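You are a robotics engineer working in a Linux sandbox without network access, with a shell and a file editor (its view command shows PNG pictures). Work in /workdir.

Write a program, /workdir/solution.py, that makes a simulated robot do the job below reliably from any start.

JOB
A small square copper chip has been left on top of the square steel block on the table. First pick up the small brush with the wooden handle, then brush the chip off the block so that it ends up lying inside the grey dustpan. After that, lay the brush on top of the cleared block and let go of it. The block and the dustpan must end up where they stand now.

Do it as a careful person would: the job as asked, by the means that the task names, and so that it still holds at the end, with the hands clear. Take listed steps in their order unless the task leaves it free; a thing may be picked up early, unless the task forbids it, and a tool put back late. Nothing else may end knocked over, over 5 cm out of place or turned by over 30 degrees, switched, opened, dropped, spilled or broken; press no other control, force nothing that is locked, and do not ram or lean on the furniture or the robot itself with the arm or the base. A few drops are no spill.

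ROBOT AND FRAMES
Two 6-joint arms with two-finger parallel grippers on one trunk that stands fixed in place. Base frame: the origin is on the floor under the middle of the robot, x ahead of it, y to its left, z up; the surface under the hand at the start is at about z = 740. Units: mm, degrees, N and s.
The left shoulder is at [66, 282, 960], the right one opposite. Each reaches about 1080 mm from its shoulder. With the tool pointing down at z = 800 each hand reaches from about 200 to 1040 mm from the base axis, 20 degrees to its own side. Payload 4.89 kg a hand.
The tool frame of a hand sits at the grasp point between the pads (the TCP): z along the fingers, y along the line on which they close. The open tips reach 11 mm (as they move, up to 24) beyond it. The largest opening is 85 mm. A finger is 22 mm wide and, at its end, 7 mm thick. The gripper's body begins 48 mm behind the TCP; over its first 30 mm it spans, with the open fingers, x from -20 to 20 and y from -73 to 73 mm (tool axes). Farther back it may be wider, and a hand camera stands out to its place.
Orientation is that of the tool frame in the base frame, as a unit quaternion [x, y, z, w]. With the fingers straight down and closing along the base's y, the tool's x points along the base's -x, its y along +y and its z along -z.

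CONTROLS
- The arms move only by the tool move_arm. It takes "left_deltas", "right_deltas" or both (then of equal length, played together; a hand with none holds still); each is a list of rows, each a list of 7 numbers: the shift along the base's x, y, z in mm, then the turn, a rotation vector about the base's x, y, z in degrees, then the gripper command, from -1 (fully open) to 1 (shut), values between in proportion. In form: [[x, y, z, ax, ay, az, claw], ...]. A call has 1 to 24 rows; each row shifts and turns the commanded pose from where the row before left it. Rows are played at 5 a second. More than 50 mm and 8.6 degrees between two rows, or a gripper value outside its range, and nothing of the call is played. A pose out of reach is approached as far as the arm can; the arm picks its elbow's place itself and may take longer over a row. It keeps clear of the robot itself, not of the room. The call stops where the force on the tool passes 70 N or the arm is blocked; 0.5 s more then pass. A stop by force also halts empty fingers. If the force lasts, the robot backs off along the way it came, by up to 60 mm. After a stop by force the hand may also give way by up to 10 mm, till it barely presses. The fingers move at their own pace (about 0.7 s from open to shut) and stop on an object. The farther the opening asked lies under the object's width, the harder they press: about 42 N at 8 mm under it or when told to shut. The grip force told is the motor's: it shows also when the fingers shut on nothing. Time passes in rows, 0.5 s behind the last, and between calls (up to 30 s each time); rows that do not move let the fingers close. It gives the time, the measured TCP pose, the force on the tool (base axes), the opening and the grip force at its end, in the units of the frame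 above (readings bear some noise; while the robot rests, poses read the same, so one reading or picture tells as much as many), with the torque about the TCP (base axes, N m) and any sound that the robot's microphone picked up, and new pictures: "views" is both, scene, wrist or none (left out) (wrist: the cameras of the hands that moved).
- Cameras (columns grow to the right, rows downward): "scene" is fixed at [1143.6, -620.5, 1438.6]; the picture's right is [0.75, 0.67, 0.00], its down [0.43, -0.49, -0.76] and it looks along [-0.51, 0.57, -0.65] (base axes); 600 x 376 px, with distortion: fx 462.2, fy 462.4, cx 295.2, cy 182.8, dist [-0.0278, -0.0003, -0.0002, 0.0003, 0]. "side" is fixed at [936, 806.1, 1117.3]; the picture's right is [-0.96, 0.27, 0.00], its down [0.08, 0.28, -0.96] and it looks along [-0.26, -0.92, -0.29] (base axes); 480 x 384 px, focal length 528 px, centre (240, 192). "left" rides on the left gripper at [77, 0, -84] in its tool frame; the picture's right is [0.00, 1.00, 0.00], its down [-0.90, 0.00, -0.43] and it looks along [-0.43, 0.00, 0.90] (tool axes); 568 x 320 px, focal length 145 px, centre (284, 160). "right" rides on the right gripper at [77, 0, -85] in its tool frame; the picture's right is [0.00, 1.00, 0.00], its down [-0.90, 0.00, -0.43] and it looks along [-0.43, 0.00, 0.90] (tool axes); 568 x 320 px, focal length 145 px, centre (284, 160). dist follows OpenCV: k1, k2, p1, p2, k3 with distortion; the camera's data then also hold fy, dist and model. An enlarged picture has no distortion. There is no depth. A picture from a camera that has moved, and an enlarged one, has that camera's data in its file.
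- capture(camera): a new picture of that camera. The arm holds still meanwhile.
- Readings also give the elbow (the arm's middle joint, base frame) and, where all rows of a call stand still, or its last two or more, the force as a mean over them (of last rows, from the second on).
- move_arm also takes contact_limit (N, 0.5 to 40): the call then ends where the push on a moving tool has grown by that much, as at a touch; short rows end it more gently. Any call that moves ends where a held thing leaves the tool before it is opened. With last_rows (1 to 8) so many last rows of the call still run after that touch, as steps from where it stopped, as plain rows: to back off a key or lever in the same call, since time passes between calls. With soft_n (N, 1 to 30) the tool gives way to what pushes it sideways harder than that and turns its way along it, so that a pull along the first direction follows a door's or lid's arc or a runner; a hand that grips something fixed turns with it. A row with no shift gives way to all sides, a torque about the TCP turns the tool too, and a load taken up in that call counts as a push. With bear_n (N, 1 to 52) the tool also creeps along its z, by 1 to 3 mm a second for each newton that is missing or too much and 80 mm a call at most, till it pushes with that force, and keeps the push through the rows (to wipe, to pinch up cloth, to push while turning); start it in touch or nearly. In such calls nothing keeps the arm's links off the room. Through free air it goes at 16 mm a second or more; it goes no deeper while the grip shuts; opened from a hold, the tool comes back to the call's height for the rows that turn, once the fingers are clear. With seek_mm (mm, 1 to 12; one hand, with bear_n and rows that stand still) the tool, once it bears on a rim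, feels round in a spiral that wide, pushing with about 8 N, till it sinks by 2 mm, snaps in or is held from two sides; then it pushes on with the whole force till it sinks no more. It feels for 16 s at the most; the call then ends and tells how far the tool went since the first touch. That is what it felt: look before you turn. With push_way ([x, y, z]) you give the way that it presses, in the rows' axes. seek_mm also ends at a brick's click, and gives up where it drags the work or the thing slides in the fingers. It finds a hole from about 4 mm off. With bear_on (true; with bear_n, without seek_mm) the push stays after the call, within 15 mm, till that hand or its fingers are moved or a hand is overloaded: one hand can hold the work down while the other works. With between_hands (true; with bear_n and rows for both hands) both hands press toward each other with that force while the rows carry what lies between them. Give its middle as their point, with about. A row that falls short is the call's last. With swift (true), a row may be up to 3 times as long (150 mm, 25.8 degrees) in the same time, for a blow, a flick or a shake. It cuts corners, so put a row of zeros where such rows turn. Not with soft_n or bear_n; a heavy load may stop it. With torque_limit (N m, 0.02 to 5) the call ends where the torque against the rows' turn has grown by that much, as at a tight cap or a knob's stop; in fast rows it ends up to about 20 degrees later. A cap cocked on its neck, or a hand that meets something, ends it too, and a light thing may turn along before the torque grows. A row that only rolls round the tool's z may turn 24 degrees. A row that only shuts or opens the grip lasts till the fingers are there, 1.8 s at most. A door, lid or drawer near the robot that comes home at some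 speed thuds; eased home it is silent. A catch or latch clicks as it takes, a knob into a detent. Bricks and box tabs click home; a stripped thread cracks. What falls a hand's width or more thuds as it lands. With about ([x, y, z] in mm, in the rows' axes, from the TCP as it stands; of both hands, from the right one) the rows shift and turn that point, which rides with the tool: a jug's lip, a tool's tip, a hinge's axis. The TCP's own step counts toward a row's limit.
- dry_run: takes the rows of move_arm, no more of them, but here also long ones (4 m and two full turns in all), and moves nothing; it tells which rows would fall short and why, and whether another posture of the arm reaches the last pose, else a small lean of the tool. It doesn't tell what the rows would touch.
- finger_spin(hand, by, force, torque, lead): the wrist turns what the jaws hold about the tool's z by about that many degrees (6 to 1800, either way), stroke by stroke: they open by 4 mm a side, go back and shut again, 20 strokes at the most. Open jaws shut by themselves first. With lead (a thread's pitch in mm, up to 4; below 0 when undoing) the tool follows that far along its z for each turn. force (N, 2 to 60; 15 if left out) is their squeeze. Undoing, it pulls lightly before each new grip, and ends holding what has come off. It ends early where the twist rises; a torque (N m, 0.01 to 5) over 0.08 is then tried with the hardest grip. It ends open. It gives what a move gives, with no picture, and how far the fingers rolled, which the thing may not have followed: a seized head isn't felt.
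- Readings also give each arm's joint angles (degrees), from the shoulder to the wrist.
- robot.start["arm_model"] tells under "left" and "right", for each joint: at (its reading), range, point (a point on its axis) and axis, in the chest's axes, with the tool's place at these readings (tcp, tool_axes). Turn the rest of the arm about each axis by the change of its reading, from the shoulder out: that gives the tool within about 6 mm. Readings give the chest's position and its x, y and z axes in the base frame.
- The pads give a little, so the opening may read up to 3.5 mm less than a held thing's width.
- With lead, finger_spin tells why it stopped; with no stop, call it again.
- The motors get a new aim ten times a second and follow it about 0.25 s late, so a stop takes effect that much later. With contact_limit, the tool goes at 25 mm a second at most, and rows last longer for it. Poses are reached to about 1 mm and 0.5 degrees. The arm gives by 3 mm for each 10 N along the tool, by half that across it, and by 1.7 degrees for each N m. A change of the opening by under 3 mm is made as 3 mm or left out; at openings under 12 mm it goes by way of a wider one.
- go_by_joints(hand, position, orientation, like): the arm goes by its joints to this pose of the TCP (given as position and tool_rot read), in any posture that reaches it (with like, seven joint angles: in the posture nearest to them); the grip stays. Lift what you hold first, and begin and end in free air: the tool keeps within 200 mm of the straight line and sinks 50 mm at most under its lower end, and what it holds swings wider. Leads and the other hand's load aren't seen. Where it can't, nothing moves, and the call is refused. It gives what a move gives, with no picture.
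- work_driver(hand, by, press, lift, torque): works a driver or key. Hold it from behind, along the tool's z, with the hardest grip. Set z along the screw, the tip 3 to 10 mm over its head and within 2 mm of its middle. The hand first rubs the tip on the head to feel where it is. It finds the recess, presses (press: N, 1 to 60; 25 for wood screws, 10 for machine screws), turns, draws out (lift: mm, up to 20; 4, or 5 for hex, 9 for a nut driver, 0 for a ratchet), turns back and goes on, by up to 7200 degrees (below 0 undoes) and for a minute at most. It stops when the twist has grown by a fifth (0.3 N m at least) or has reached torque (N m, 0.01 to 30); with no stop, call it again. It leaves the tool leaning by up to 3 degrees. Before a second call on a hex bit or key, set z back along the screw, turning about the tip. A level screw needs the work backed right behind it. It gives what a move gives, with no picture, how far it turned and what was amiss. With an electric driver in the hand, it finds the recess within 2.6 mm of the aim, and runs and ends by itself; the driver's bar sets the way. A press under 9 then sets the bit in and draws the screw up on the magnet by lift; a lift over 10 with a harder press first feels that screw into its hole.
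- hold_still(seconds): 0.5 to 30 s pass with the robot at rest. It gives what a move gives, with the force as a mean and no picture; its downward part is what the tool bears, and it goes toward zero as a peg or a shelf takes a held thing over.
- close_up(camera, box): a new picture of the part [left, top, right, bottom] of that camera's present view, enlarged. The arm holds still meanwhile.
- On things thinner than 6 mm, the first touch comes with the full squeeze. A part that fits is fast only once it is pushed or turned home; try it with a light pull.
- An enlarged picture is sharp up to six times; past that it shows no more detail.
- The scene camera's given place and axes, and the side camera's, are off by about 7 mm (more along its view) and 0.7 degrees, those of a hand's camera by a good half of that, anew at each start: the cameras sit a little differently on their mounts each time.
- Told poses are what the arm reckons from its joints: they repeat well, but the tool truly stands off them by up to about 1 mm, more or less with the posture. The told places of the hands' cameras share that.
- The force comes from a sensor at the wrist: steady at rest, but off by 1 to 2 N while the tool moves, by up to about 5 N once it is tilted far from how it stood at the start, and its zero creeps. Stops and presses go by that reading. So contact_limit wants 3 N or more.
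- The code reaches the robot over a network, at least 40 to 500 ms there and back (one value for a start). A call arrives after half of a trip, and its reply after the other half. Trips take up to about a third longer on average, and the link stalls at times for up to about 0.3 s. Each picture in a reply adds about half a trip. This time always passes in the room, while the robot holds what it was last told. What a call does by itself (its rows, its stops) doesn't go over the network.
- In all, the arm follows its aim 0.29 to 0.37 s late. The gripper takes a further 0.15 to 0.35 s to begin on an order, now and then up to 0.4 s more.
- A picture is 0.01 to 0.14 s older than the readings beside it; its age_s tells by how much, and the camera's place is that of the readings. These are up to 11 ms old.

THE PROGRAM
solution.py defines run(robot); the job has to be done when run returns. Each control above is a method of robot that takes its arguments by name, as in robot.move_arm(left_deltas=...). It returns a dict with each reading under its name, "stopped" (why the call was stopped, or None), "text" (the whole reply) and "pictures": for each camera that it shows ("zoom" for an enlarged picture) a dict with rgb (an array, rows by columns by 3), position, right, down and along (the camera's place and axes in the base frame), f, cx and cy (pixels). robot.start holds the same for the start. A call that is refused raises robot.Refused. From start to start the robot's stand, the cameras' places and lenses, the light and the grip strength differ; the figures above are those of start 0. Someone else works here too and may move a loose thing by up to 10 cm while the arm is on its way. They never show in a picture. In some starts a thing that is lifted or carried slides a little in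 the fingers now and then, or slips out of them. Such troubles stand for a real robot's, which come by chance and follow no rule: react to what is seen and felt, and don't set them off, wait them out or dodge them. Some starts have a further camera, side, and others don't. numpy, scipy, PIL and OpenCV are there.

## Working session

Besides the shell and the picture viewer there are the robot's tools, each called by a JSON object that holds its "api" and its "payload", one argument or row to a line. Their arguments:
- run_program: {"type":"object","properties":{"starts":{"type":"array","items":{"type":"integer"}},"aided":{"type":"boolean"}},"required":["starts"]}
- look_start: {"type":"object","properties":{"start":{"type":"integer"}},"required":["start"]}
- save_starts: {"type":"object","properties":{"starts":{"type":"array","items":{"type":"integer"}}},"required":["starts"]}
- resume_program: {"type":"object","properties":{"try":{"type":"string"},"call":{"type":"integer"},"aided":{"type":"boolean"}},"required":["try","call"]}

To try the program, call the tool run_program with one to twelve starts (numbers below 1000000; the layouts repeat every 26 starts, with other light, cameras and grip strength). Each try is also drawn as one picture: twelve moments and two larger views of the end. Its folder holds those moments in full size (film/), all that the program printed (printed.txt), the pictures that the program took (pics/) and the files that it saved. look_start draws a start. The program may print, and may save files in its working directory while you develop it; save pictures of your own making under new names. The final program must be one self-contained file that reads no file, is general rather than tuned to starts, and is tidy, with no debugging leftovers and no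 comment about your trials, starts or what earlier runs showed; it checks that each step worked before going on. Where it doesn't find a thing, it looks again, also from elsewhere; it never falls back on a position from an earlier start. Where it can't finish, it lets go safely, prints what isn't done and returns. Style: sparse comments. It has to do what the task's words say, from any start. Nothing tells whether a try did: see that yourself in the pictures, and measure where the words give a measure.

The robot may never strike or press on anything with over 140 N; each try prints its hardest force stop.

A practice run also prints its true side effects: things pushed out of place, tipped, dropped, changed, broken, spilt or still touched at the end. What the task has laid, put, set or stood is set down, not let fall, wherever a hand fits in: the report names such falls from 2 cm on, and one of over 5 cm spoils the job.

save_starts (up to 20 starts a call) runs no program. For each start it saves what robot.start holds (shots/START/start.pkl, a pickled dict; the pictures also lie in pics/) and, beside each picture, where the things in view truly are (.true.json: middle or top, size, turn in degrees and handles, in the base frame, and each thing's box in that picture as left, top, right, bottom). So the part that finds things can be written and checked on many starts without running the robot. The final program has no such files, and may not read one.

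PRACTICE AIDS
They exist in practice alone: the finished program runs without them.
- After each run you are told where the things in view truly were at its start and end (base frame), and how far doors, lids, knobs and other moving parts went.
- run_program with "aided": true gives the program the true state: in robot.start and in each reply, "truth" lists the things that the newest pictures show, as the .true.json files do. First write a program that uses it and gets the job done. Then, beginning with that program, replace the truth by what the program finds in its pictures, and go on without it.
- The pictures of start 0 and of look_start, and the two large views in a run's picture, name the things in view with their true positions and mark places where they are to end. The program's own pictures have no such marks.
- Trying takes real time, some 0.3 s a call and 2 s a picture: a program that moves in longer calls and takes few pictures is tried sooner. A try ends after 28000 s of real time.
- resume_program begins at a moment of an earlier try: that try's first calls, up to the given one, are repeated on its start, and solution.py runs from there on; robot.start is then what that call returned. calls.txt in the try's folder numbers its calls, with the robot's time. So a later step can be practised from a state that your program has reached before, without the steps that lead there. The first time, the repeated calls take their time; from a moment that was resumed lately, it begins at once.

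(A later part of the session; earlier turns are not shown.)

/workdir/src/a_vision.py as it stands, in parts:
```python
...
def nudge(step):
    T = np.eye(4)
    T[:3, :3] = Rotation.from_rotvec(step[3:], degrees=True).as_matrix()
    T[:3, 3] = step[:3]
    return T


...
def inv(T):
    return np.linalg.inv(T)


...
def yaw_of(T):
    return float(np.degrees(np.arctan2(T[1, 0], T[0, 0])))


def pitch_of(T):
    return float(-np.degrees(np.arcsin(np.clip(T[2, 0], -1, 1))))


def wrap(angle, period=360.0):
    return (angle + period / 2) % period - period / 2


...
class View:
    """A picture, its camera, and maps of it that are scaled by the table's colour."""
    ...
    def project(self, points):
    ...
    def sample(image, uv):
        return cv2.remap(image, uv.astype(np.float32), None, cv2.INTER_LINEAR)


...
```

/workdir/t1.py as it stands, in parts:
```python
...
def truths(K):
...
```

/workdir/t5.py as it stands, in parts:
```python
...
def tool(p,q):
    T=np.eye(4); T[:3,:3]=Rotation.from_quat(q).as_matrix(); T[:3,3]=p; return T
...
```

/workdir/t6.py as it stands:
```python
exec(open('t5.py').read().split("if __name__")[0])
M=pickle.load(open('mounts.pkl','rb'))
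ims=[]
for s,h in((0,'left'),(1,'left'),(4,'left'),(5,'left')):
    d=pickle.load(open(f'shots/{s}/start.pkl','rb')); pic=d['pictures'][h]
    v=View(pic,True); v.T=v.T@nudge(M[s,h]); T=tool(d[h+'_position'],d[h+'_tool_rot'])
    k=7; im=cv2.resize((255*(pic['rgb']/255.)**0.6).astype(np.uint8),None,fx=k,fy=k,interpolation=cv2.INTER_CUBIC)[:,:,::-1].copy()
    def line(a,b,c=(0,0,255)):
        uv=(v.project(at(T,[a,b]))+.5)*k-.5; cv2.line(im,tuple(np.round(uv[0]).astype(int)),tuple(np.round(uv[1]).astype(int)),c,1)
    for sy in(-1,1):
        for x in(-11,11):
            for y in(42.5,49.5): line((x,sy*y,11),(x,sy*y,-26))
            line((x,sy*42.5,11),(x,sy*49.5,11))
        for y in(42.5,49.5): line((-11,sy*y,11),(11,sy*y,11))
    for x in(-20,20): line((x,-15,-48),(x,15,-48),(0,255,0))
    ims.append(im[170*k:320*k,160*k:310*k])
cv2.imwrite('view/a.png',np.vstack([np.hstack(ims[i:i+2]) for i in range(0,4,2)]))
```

View /workdir/view/a.png

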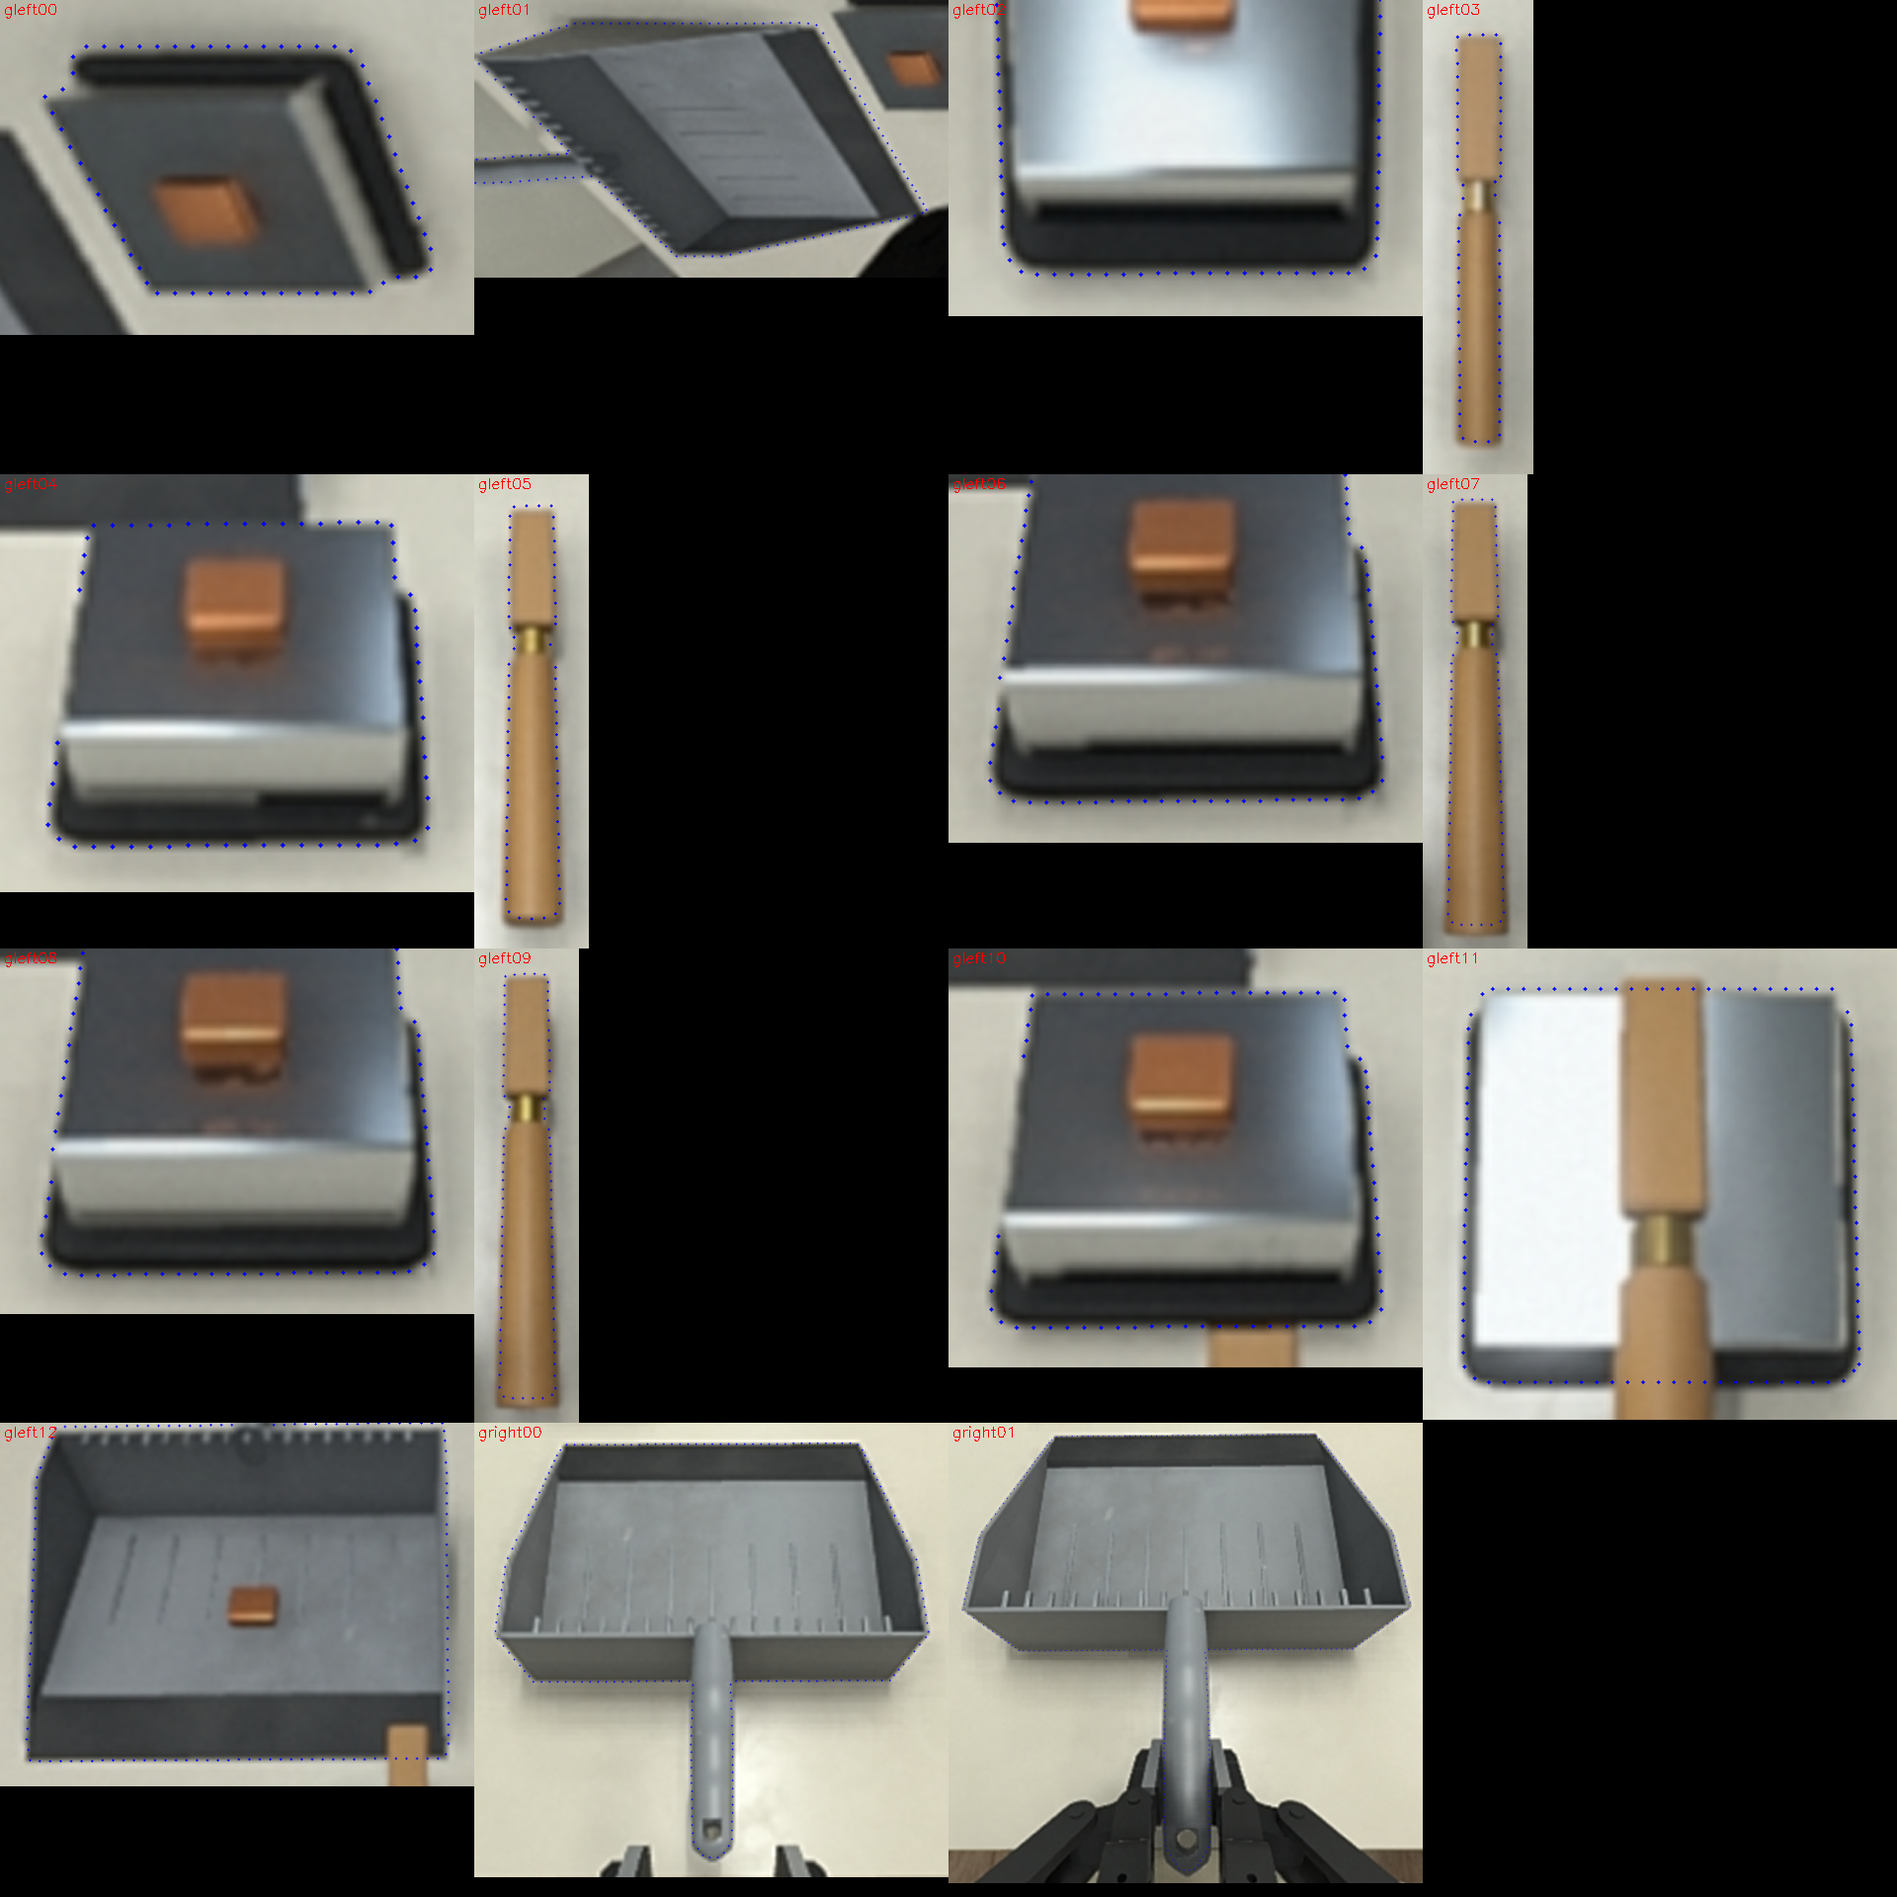

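```bash
cd /workdir && rm view/g*.png && python3 - <<'E'
a=open('t1.py').read().split("if __name__")[0]
b=open('t5.py').read().split("\n",1)[1].split("if __name__")[0]
c='''
def load(s):
    d=pickle.load(open(f'shots/{s}/start.pkl','rb')); K={}
    for f in glob.glob(f'shots/{s}/pics/*.true.json'):
        for t in json.load(open(f))['things']: K[t['name'][:3]+('T' if 'top' in t else '')]=t
    return d,truths(K)
def rel(T,G):
    D=inv(G)@T
    return np.r_[D[:3,3],wrap(yaw_of(D),360),pitch_of(D)]
'''
open('tl.py','w').write(a+b+c)
E
sed -i "1s/.*/exec(open('tl.py').read())/" t6.py && python3 t6.py
```

```text
(no output)
```

View /workdir/view/a.png

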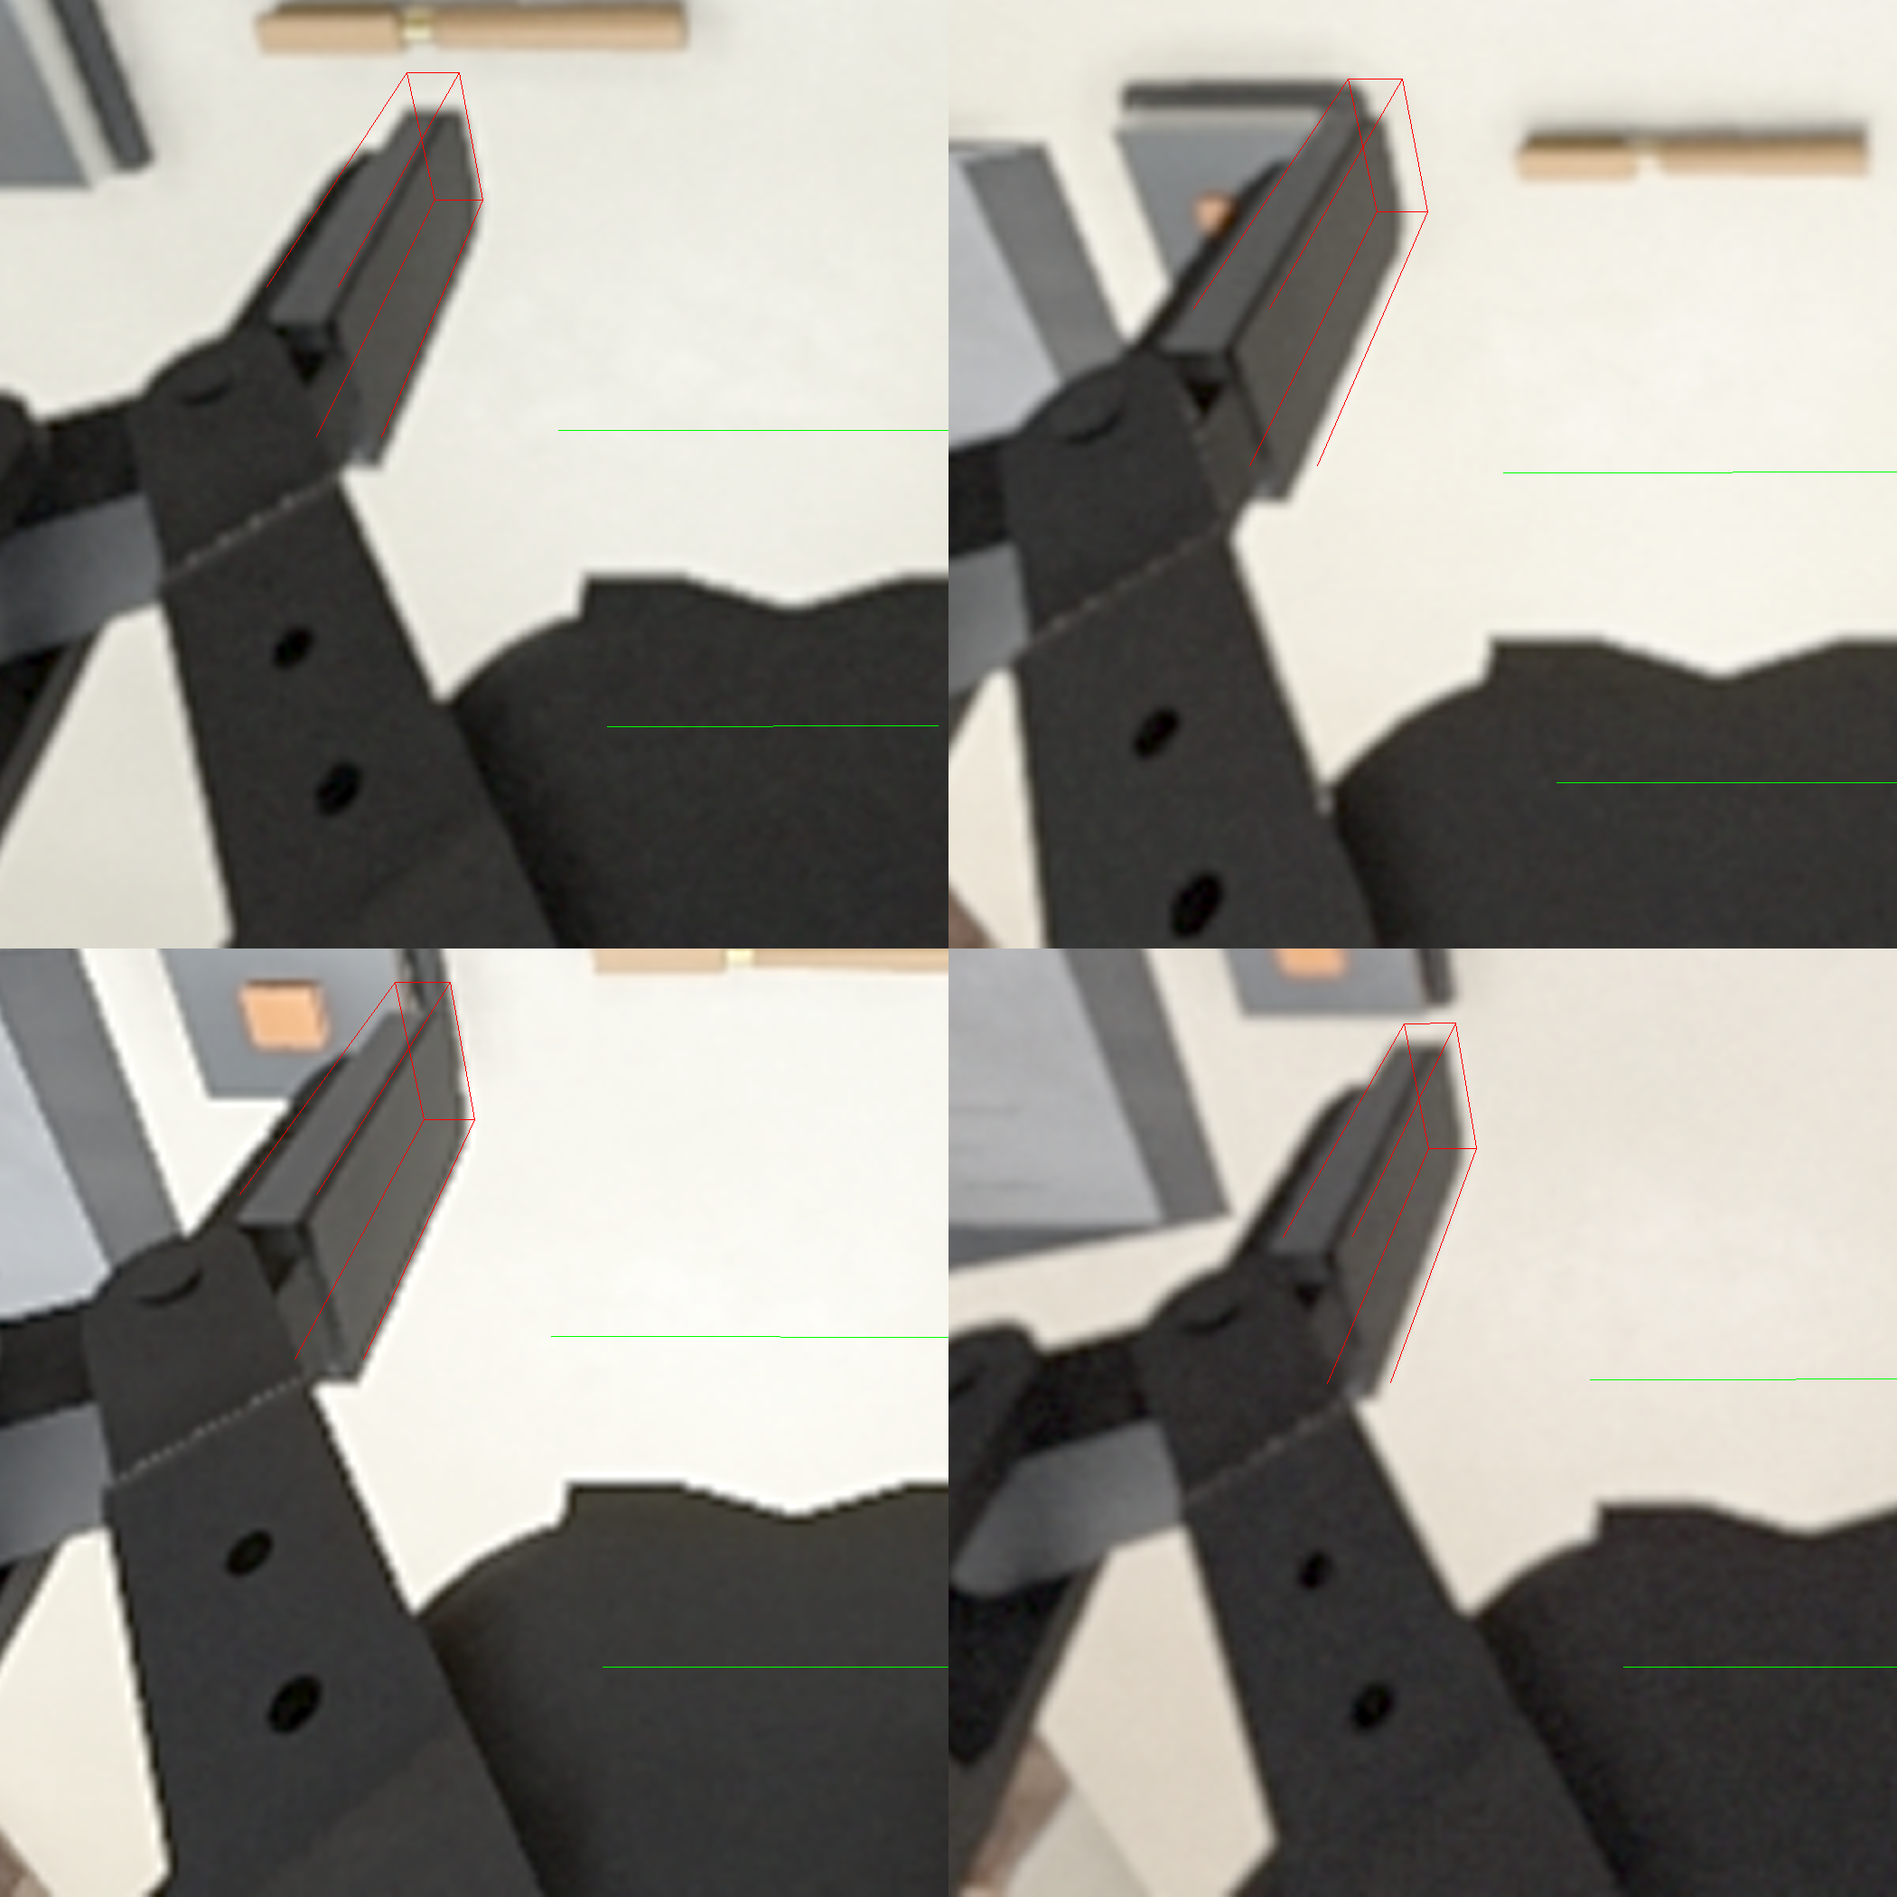

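```bash
cd /workdir && cat > t7.py <<'E'
exec(open('tl.py').read())
for s in (0,1):
    L=pickle.load(open(f'runs/013_start{s}/log.pkl','rb'))
    for e in L[:16]:
        tag,cam,pic,K=e[:4]; T=tool(*(e[4:6] if cam=='left' else e[6:8])); v=View(pic,True); M=inv(T)@v.T
        print(s,tag,cam,M[:3,3],Rotation.from_matrix(M[:3,:3]).as_rotvec(degrees=True),pic['position'],T[:3,3])
print({k:v for k,v in pic.items() if k!='rgb'})
E
python3 t7.py
```

```text
0 start left [ 75.6   0.3 -83.7] [-20.07 -20.11  88.37] [ 593.3  310.6 1064. ] [668.9 310.3 980.3]
0 pre left [ 76.18  -0.74 -83.44] [-19.95 -20.09  88.42] [ 782.4  217.1 1024.7] [781.3 259.8 920.1]
0 pre left [ 75.63  -1.3  -84.32] [-20.02 -20.07  88.39] [780.3 304.6 942.3] [779.3 298.3 829.2]
0 pre left [ 75.6   -0.8  -84.32] [-19.96 -19.99  88.44] [781.  267.8 906.7] [780.5 261.9 793.6]
0 pre left [ 75.86  -0.75 -84.35] [-19.97 -19.99  88.5 ] [780.5 268.6 906.6] [780.  262.8 793.3]
0 at left [ 76.1   -1.3  -83.97] [-20.03 -20.02  88.43] [781.2 233.2 877.2] [779.9 227.9 764. ]
0 held left [ 76.1   -0.9  -84.39] [-19.96 -20.01  88.47] [780.8 233.6 878.2] [779.9 228.  764.7]
0 lift left [ 76.25  -0.9  -84.1 ] [-19.91 -20.06  88.38] [780.7 233.5 927.5] [779.7 228.3 814.1]
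0 ppre right [ 75.99   0.32 -83.73] [-20.17 -19.85  88.42] [ 900.5 -493.   972.6] [ 900.3 -497.   859.6]
0 pheld right [ 76.48   0.4  -84.2 ] [-19.99 -19.88  88.4 ] [ 900.6 -436.9  904.5] [ 900.2 -442.7  790.9]
0 pan right [ 76.44   0.41 -84.03] [-19.93 -19.88  88.27] [ 800.5 -406.7  903.2] [ 800.5 -411.5  789.7]
0 pan right [ 75.7   -0.05 -84.13] [-19.91 -19.79  88.4 ] [ 800.  -426.2  894.3] [ 800.2 -417.   781.5]
0 pan right [ 76.2    0.6  -84.11] [-20.02 -19.88  88.31] [ 800.6 -398.9  893.5] [ 799.6 -389.5  780.4]
0 look left [ 75.63  -0.84 -84.39] [-19.84 -20.13  88.37] [799.9 135.9 961.8] [799.2 159.2 850.9]
0 down left [ 76.03  -0.83 -83.7 ] [-19.97 -19.99  88.49] [800.9  88.4 939.1] [800.5 112.4 828.6]
0 swept left [ 76.33  -1.12 -84.3 ] [-19.97 -20.08  88.47] [801.2  41.5 962.2] [799.5  65.3 851. ]
1 start left [ 76.7  -0.9 -83.8] [-20.03 -19.94  88.39] [ 493.4  304.1 1107.7] [ 570.1  305.  1023.9]
1 pre left [ 77.23   0.06 -83.69] [-19.95 -20.1   88.32] [ 780.2  316.4 1024.8] [779.9 360.  919.6]
1 pre left [ 76.91   0.16 -83.58] [-20.11 -19.97  88.39] [779.  402.5 942.6] [779.8 398.2 829.1]
1 pre left [ 76.75  -0.01 -83.62] [-20.02 -19.97  88.37] [780.6 366.4 906.3] [780.3 361.6 792.9]
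1 pre left [ 76.89   0.01 -83.76] [-20.07 -19.95  88.35] [779.9 367.5 906.7] [779.9 362.7 793.1]
1 at left [ 77.03   0.19 -83.62] [-20.02 -20.02  88.38] [780.2 333.4 878.5] [780.1 328.8 764.9]
1 held left [ 76.96  -0.01 -83.55] [-20.04 -20.02  88.38] [780.3 333.3 878.4] [780.  328.7 764.9]
1 lift left [ 76.71   0.34 -83.51] [-19.95 -20.04  88.4 ] [780.1 333.3 928.7] [780.  328.7 815.4]
1 ppre right [ 75.27  -0.23 -84.13] [-19.87 -19.84  88.45] [ 900.1 -394.   971.8] [ 900.3 -398.4  859. ]
1 pheld right [ 76.2    0.19 -84.2 ] [-19.87 -19.97  88.43] [ 899.9 -337.5  905.4] [ 900.1 -341.2  791.9]
1 pan right [ 76.13   0.13 -84.28] [-20.   -20.06  88.44] [ 799.8 -305.3  904.9] [ 800.2 -309.4  791.4]
1 pan right [ 76.    -0.45 -84.57] [-19.97 -19.79  88.47] [ 799.5 -323.5  897. ] [ 799.7 -315.2  783.6]
1 pan right [ 75.96  -0.15 -84.12] [-20.   -20.    88.36] [ 800.4 -324.2  895. ] [ 800.1 -315.4  782. ]
1 pan right [ 76.17  -0.11 -84.52] [-19.91 -19.91  88.4 ] [ 800.2 -295.9  893.2] [ 799.8 -287.9  779.7]
1 look left [ 78.18   0.15 -83.41] [-20.02 -19.99  88.44] [798.7 234.8 962.5] [798.7 260.5 851.1]
1 down left [ 77.16  -0.01 -83.55] [-20.08 -19.97  88.38] [799.2 187.6 938.9] [799.9 212.8 828. ]
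{'position': array([799.2, 187.6, 938.9]), 'right': array([-1.  , -0.  , -0.01]), 'down': array([-0.  ,  1.  , -0.08]), 'along': array([ 0.01, -0.08, -1.  ]), 'f': 144.9, 'cx': 284.0, 'cy': 160.0, 'age_s': 0.033}
```

```bash
cd /workdir && cat > t8.py <<'E'
exec(open('tl.py').read())
M=pickle.load(open('mounts.pkl','rb'))
NOM=np.eye(4); a=np.radians(25.4); 
Rs=[];ps=[]
V={}
for s in range(40):
    d=pickle.load(open(f'shots/{s}/start.pkl','rb'))
    for h in('left','right'):
        v=View(d['pictures'][h],True); m=inv(tool(d[h+'_position'],d[h+'_tool_rot']))@v.T; Rs.append(m[:3,:3]); ps.append(m[:3,3]); V[s,h]=v; v.pic=d['pictures'][h]
NOM[:3,:3]=Rotation.from_matrix(Rs).mean().as_matrix(); NOM[:3,3]=np.mean(ps,0); print(np.round(NOM,4).tolist(),np.std(ps,0))
v=V[0,'left']; v.T=NOM@nudge(M[0,'left'])
def back(u,w,x):
    u=160+u*.1553-.5; w=170+w*.1553-.5
    r=v.T[:3,:3]@np.r_[(np.array([u,w])-v.centre)/v.focal,1]; return v.T[:3,3]+r*(x-v.T[0,3])/r[0]
S=[((415,114,11),(468,114,11)),((468,114,11),(488,215,-11)),((488,215,-11),(388,472,-11)),((350,487,19),(445,712,19)),
   ((597,585,20),(700,586,20)),((700,586,20),(808,620,20)),((238,950,19),(163,620,19)),((235,335,8),(350,175,8))]
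S=np.array([[back(*a),back(*b)] for a,b in S]); print(S)
def pts(S,n=10):
    t=np.linspace(.15,.85,n)[None,:,None]; P=S[:,:1]*(1-t)+S[:,1:]*t; D=np.broadcast_to(S[:,1:]-S[:,:1],P.shape)
    P=P.reshape(-1,3); D=D.reshape(-1,3); D=D/np.linalg.norm(D,axis=1)[:,None]
    return np.vstack([P,P*(1,-1,1)]),np.vstack([D,-D*(1,-1,1)])
def meas(v,P,D,reach):
    uv=v.project(P); e=v.project(P+D*.1)-uv; n=e[:,::-1]*(1,-1); n/=np.linalg.norm(n,axis=1)[:,None]
    t=np.arange(-reach-1.5,reach+1.6,.5); line=uv[:,None]+n[:,None]*t[None,:,None]
    vis=v.sample(np.ones_like(v.clear),line).min(1)>.99; pr=v.sample(v.maps['dark'],line); drop=pr[:,:-2]-pr[:,2:]; t=t[1:-1]
    peak=(drop[:,1:-1]>=drop[:,:-2])&(drop[:,1:-1]>=drop[:,2:]); k=(drop[:,1:-1]*peak*np.exp(-.5*(t[1:-1]/reach)**2)).argmax(1)+1; r=np.arange(len(P))
    a,b,c=drop[r,k-1],drop[r,k],drop[r,k+1]; off=t[k]+.5*np.clip((c-a)/np.maximum(2*(2*b-a-c),1e-6),-.5,.5)
    return uv+n*off[:,None],n,vis&peak[r,k-1]&(b>.03)
def coarse(v,P,D):
    v.T=NOM; uv=v.project(P); e=v.project(P+D*.1)-uv; n=e[:,::-1]*(1,-1); n/=np.linalg.norm(n,axis=1)[:,None]
    g=np.stack(np.meshgrid(np.arange(-12,13,2.),np.arange(-12,13,2.),np.arange(-24,17,2.)),-1).reshape(-1,3)
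    uv=v.project(P[None]-(g@NOM[:3,:3].T)[:,None]); L=np.log(.05-v.maps['dark'])
    sc=np.clip(v.sample(L,uv+3*n)-v.sample(L,uv-3*n),-.8,.8).mean(1); return np.r_[g[sc.argmax()],0,0,0]
P,D=pts(S); X={k:coarse(v,P,D) for k,v in V.items()}
from scipy.optimize import least_squares
from scipy.sparse import lil_matrix
keys=list(V); S0=S.copy()
for reach in(5,3,2,2):
    P,D=pts(S); O={}
    for k in keys: V[k].T=NOM@nudge(X[k]); O[k]=meas(V[k],P,D,reach)
    def res(z):
        S=z[:S0.size].reshape(S0.shape); P,_=pts(S); r=[]
        for i,k in enumerate(keys):
            x=z[S0.size+6*i:][:6]; V[k].T=NOM@nudge(x); uv,n,h=O[k]; m=((V[k].project(P)-uv)*n).sum(1)*h
            r+=[np.sign(m)*np.sqrt(.25*np.log1p((m/.5)**2))/.25,x/(5,5,10,.3,.3,.3),(x-M[k])/(.7,.7,.7,.15,.15,.15) if k in M else np.zeros(6)]
        return np.concatenate(r+[(S-S0).ravel()/4])
    z=np.r_[S.ravel(),np.concatenate([X[k] for k in keys])]; N=len(P)+12
    sp=lil_matrix((len(res(z)),len(z))); sp[:,:S0.size]=1
    for i in range(len(keys)): sp[N*i:N*i+N,S0.size+6*i:S0.size+6*i+6]=1
    for it in range(6):
        r0=res(z); J=np.zeros((len(r0),len(z)))
        for j in range(S0.size): dz=np.zeros(len(z)); dz[j]=1e-3; J[:,j]=(res(z+dz)-r0)/1e-3
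        for j in range(6):
            dz=np.zeros(len(z)); dz[S0.size+j::6]=1e-3; c=(res(z+dz)-r0)/1e-3
            for i in range(len(keys)): J[N*i:N*i+N,S0.size+6*i+j]=c[N*i:N*i+N]
        z=z-.6*np.linalg.solve(J.T@J+1e-3*np.eye(len(z)),J.T@r0)
    S=z[:S0.size].reshape(S0.shape); X={k:z[S0.size+6*i:][:6] for i,k in enumerate(keys)}; print(reach,(res(z)**2).sum())
print(np.round(S,1).tolist())
for k in M: print(k,X[k],X[k]-M[k])
A=np.array([X[k] for k in keys]); print(A.mean(0),A.std(0),A.min(0),A.max(0))
P,D=pts(S); R=[]
for k in keys:
    V[k].T=NOM@nudge(X[k]); uv,n,h=meas(V[k],P,D,2); m=((V[k].project(P)-uv)*n).sum(1); m[~h]=np.nan; R.append(m)
R=np.array(R); print('share',np.round((abs(R)<1).mean(1),2)); print('seg',np.nanmedian(abs(R.reshape(80,16,10)),axis=(0,2)))
pickle.dump((S,X,NOM),open('hand.pkl','wb'))
E
python3 t8.py
```

```text
[[-0.0001, -0.9028, -0.4301, 76.7905], [1.0, -0.0001, 0.0, 0.034], [-0.0, -0.4301, 0.9028, -83.8415], [0.0, 0.0, 0.0, 1.0]] [0.5  0.49 0.23]
[[[ 11.   -47.4    3.75]
  [ 11.   -40.74   3.72]]

 [[ 11.   -40.74   3.72]
  [-11.   -43.35   9.96]]

 [[-11.   -43.35   9.96]
  [-11.   -42.24 -28.4 ]]

 [[ 19.   -30.36 -50.26]
  [ 19.   -19.2  -63.51]]

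 [[ 20.   -11.71 -57.3 ]
  [ 20.    -5.3  -57.36]]

 [[ 20.    -5.3  -57.36]
  [ 20.     1.39 -59.31]]

 [[ 19.   -25.75 -73.06]
  [ 19.   -38.16 -58.71]]

 [[  8.   -53.69 -27.56]
  [  8.   -52.74  -4.2 ]]]
5 16888.528222367153
3 14295.20062030185
2 15730.945923393456
2 8283.408179400543
[[[8.2, -52.3, 8.4], [10.2, -50.0, 8.7]], [[12.0, -40.8, 2.2], [-9.8, -39.8, 10.8]], [[-9.3, -43.3, -4.8], [-7.0, -40.1, -21.3]], [[19.5, -18.8, -64.5], [19.8, -10.5, -74.2]], [[13.1, -7.7, -53.1], [13.1, -2.0, -54.6]], [[10.7, 6.7, -56.8], [13.4, -13.8, -51.7]], [[19.0, -25.7, -73.1], [19.0, -38.1, -58.8]], [[10.3, -54.0, -25.7], [8.6, -57.0, -3.7]]]
(0, 'left') [-0.5   0.45 -8.21  0.1  -0.02  0.12] [-1.58  0.9   1.38  0.07  0.14 -0.08]
(0, 'right') [-0.15 -0.42 -8.22 -0.02 -0.32  0.15] [ 0.79 -1.48  1.03  0.05 -0.04 -0.11]
(1, 'left') [ 0.83  0.4  -2.55  0.08 -0.07  0.21] [-0.63 -0.53  1.01 -0.03  0.3  -0.05]
(1, 'right') [ 0.26  2.25 -1.52 -0.31 -0.23  0.48] [-0.36 -0.71  1.12 -0.04 -0.03 -0.04]
(2, 'left') [ -0.48   1.8  -11.77  -0.01   0.05  -0.12] [ 1.19  0.35  2.78  0.05  0.05 -0.04]
(2, 'right') [ 0.71  1.72  2.99 -0.05 -0.28  0.29] [-0.67  0.09  0.26  0.18 -0.05 -0.02]
(3, 'left') [ 1.27  1.27 -0.46  0.09  0.01 -0.  ] [-1.76  1.42 -0.4  -0.01  0.15 -0.12]
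(4, 'left') [-0.97  6.25 -3.77  0.09  0.28 -0.06] [-0.94  0.48 -0.34 -0.06  0.18 -0.  ]
(4, 'right') [-2.65  1.27  3.23  0.12 -0.17 -0.1 ] [-0.3  -0.8   0.96  0.15 -0.    0.04]
(5, 'left') [-4.51  1.52 -7.98 -0.3  -0.34  0.24] [ 0.18  1.68  1.97  0.12  0.08 -0.09]
(5, 'right') [-5.04  5.63 -1.64  0.22 -0.18  0.06] [ 0.48 -1.92  0.6   0.   -0.09  0.14]
(6, 'left') [ 1.82 -0.37 -4.62 -0.1   0.23  0.08] [-0.24  1.08 -0.74 -0.07  0.24 -0.04]
(6, 'right') [ 0.18  0.31 -3.65  0.16 -0.43 -0.18] [-0.67  0.5   1.31  0.05 -0.   -0.01]
(7, 'left') [-0.08 -1.15 -4.22  0.13  0.22  0.15] [-0.96  0.31  0.04  0.1   0.12 -0.07]
(7, 'right') [ 0.52 -0.25  6.05  0.61 -0.33 -0.22] [-0.89  0.1   0.14  0.35  0.07  0.17]
(8, 'left') [-2.    0.27 -2.45 -0.37  0.15  0.46] [ 0.46  2.18  0.4   0.1  -0.01  0.06]
(8, 'right') [-0.47 -1.89 -4.35 -0.04  0.22 -0.03] [-0.99 -1.35  2.17 -0.01  0.02  0.1 ]
(9, 'left') [ 0.62  1.04 -2.5  -0.2   0.31 -0.32] [-1.23  0.31 -1.1  -0.12  0.29 -0.  ]
(9, 'right') [-1.29 -2.3  -9.68  0.04 -0.1  -0.41] [-1.46 -0.56  2.46  0.04  0.05  0.04]
(10, 'left') [-2.25  0.74 -8.53  0.38  0.02 -0.13] [-0.62 -1.13 -1.02 -0.02  0.16 -0.03]
(10, 'right') [ 1.46  4.58 -4.5   0.2  -0.33  0.21] [-0.41 -1.18  0.91  0.21 -0.04 -0.12]
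(11, 'left') [-0.72  2.19 -3.69  0.07 -0.17  0.33] [ 0.47  0.71  0.2   0.1   0.07 -0.11]
(11, 'right') [ 0.53  2.75 -2.79  0.37 -0.13 -0.02] [-0.65 -0.71  1.29  0.03  0.   -0.02]
[-0.27  2.04 -3.25  0.02 -0.05 -0.01] [1.82 2.4  4.36 0.35 0.24 0.22] [ -5.04  -4.92 -12.27  -1.14  -0.71  -0.44] [4.15 6.47 6.05 0.91 0.43 0.55]
share [0.28 0.24 0.26 0.23 0.33 0.24 0.24 0.25 0.26 0.24 0.29 0.26 0.26 0.24 0.25 0.26 0.23 0.23 0.25 0.37 0.28 0.19 0.24 0.24 0.3  0.24 0.27 0.25 0.24 0.31 0.28 0.29 0.26
 0.24 0.26 0.26 0.25 0.31 0.24 0.23 0.26 0.23 0.37 0.24 0.22 0.25 0.25 0.26 0.25 0.22 0.35 0.28 0.28 0.23 0.24 0.37 0.23 0.31 0.24 0.29 0.26 0.23 0.31 0.23 0.34 0.28
 0.32 0.28 0.24 0.26 0.25 0.23 0.24 0.27 0.24 0.29 0.26 0.24 0.24 0.23]
seg [2.11 1.33 0.6  0.11 0.21 1.07 1.59 2.26 2.06 1.33 0.58 1.08 0.22 1.4  1.65 2.29]
```

```bash
cd /workdir && python3 - <<'E'
src=open('t8.py').read().split("from scipy.optimize")[0]
exec(src)
ims=[]
for k in [(0,'left'),(0,'right'),(1,'left'),(4,'left'),(5,'right'),(9,'right')]:
    v=V[k]; v.T=NOM@nudge(X[k]); print(k,X[k],M[k]); kk=3
    im=cv2.resize((255*(v.pic['rgb']/255.)**0.6).astype(np.uint8),None,fx=kk,fy=kk,interpolation=cv2.INTER_CUBIC)[:,:,::-1].copy()
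    for u,w in (v.project(P)+.5)*kk-.5: cv2.circle(im,(int(round(u)),int(round(w))),1,(0,0,255),-1)
    ims.append(im[170*kk:,100*kk:468*kk])
cv2.imwrite('view/a.png',np.vstack([np.hstack(ims[i:i+2]) for i in range(0,6,2)]))
E
```

```text
[[-0.0001, -0.9028, -0.4301, 76.7905], [1.0, -0.0001, 0.0, 0.034], [-0.0, -0.4301, 0.9028, -83.8415], [0.0, 0.0, 0.0, 1.0]] [0.5  0.49 0.23]
[[[ 11.   -47.4    3.75]
  [ 11.   -40.74   3.72]]

 [[ 11.   -40.74   3.72]
  [-11.   -43.35   9.96]]

 [[-11.   -43.35   9.96]
  [-11.   -42.24 -28.4 ]]

 [[ 19.   -30.36 -50.26]
  [ 19.   -19.2  -63.51]]

 [[ 20.   -11.71 -57.3 ]
  [ 20.    -5.3  -57.36]]

 [[ 20.    -5.3  -57.36]
  [ 20.     1.39 -59.31]]

 [[ 19.   -25.75 -73.06]
  [ 19.   -38.16 -58.71]]

 [[  8.   -53.69 -27.56]
  [  8.   -52.74  -4.2 ]]]
(0, 'left') [ 0.  0. -8.  0.  0.  0.] [ 1.08 -0.45 -9.59  0.03 -0.16  0.2 ]
(0, 'right') [ 0.  0. -8.  0.  0.  0.] [-0.94  1.06 -9.26 -0.07 -0.28  0.26]
(1, 'left') [ 0.  2. -2.  0.  0.  0.] [ 1.45  0.92 -3.55  0.11 -0.37  0.26]
(4, 'left') [ 0.  6. -2.  0.  0.  0.] [-0.03  5.77 -3.43  0.15  0.1  -0.06]
(5, 'right') [-6.  6.  0.  0.  0.  0.] [-5.53  7.55 -2.24  0.22 -0.09 -0.07]
(9, 'right') [ -2.  -2. -10.   0.   0.   0.] [  0.17  -1.73 -12.13   0.    -0.15  -0.45]
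```

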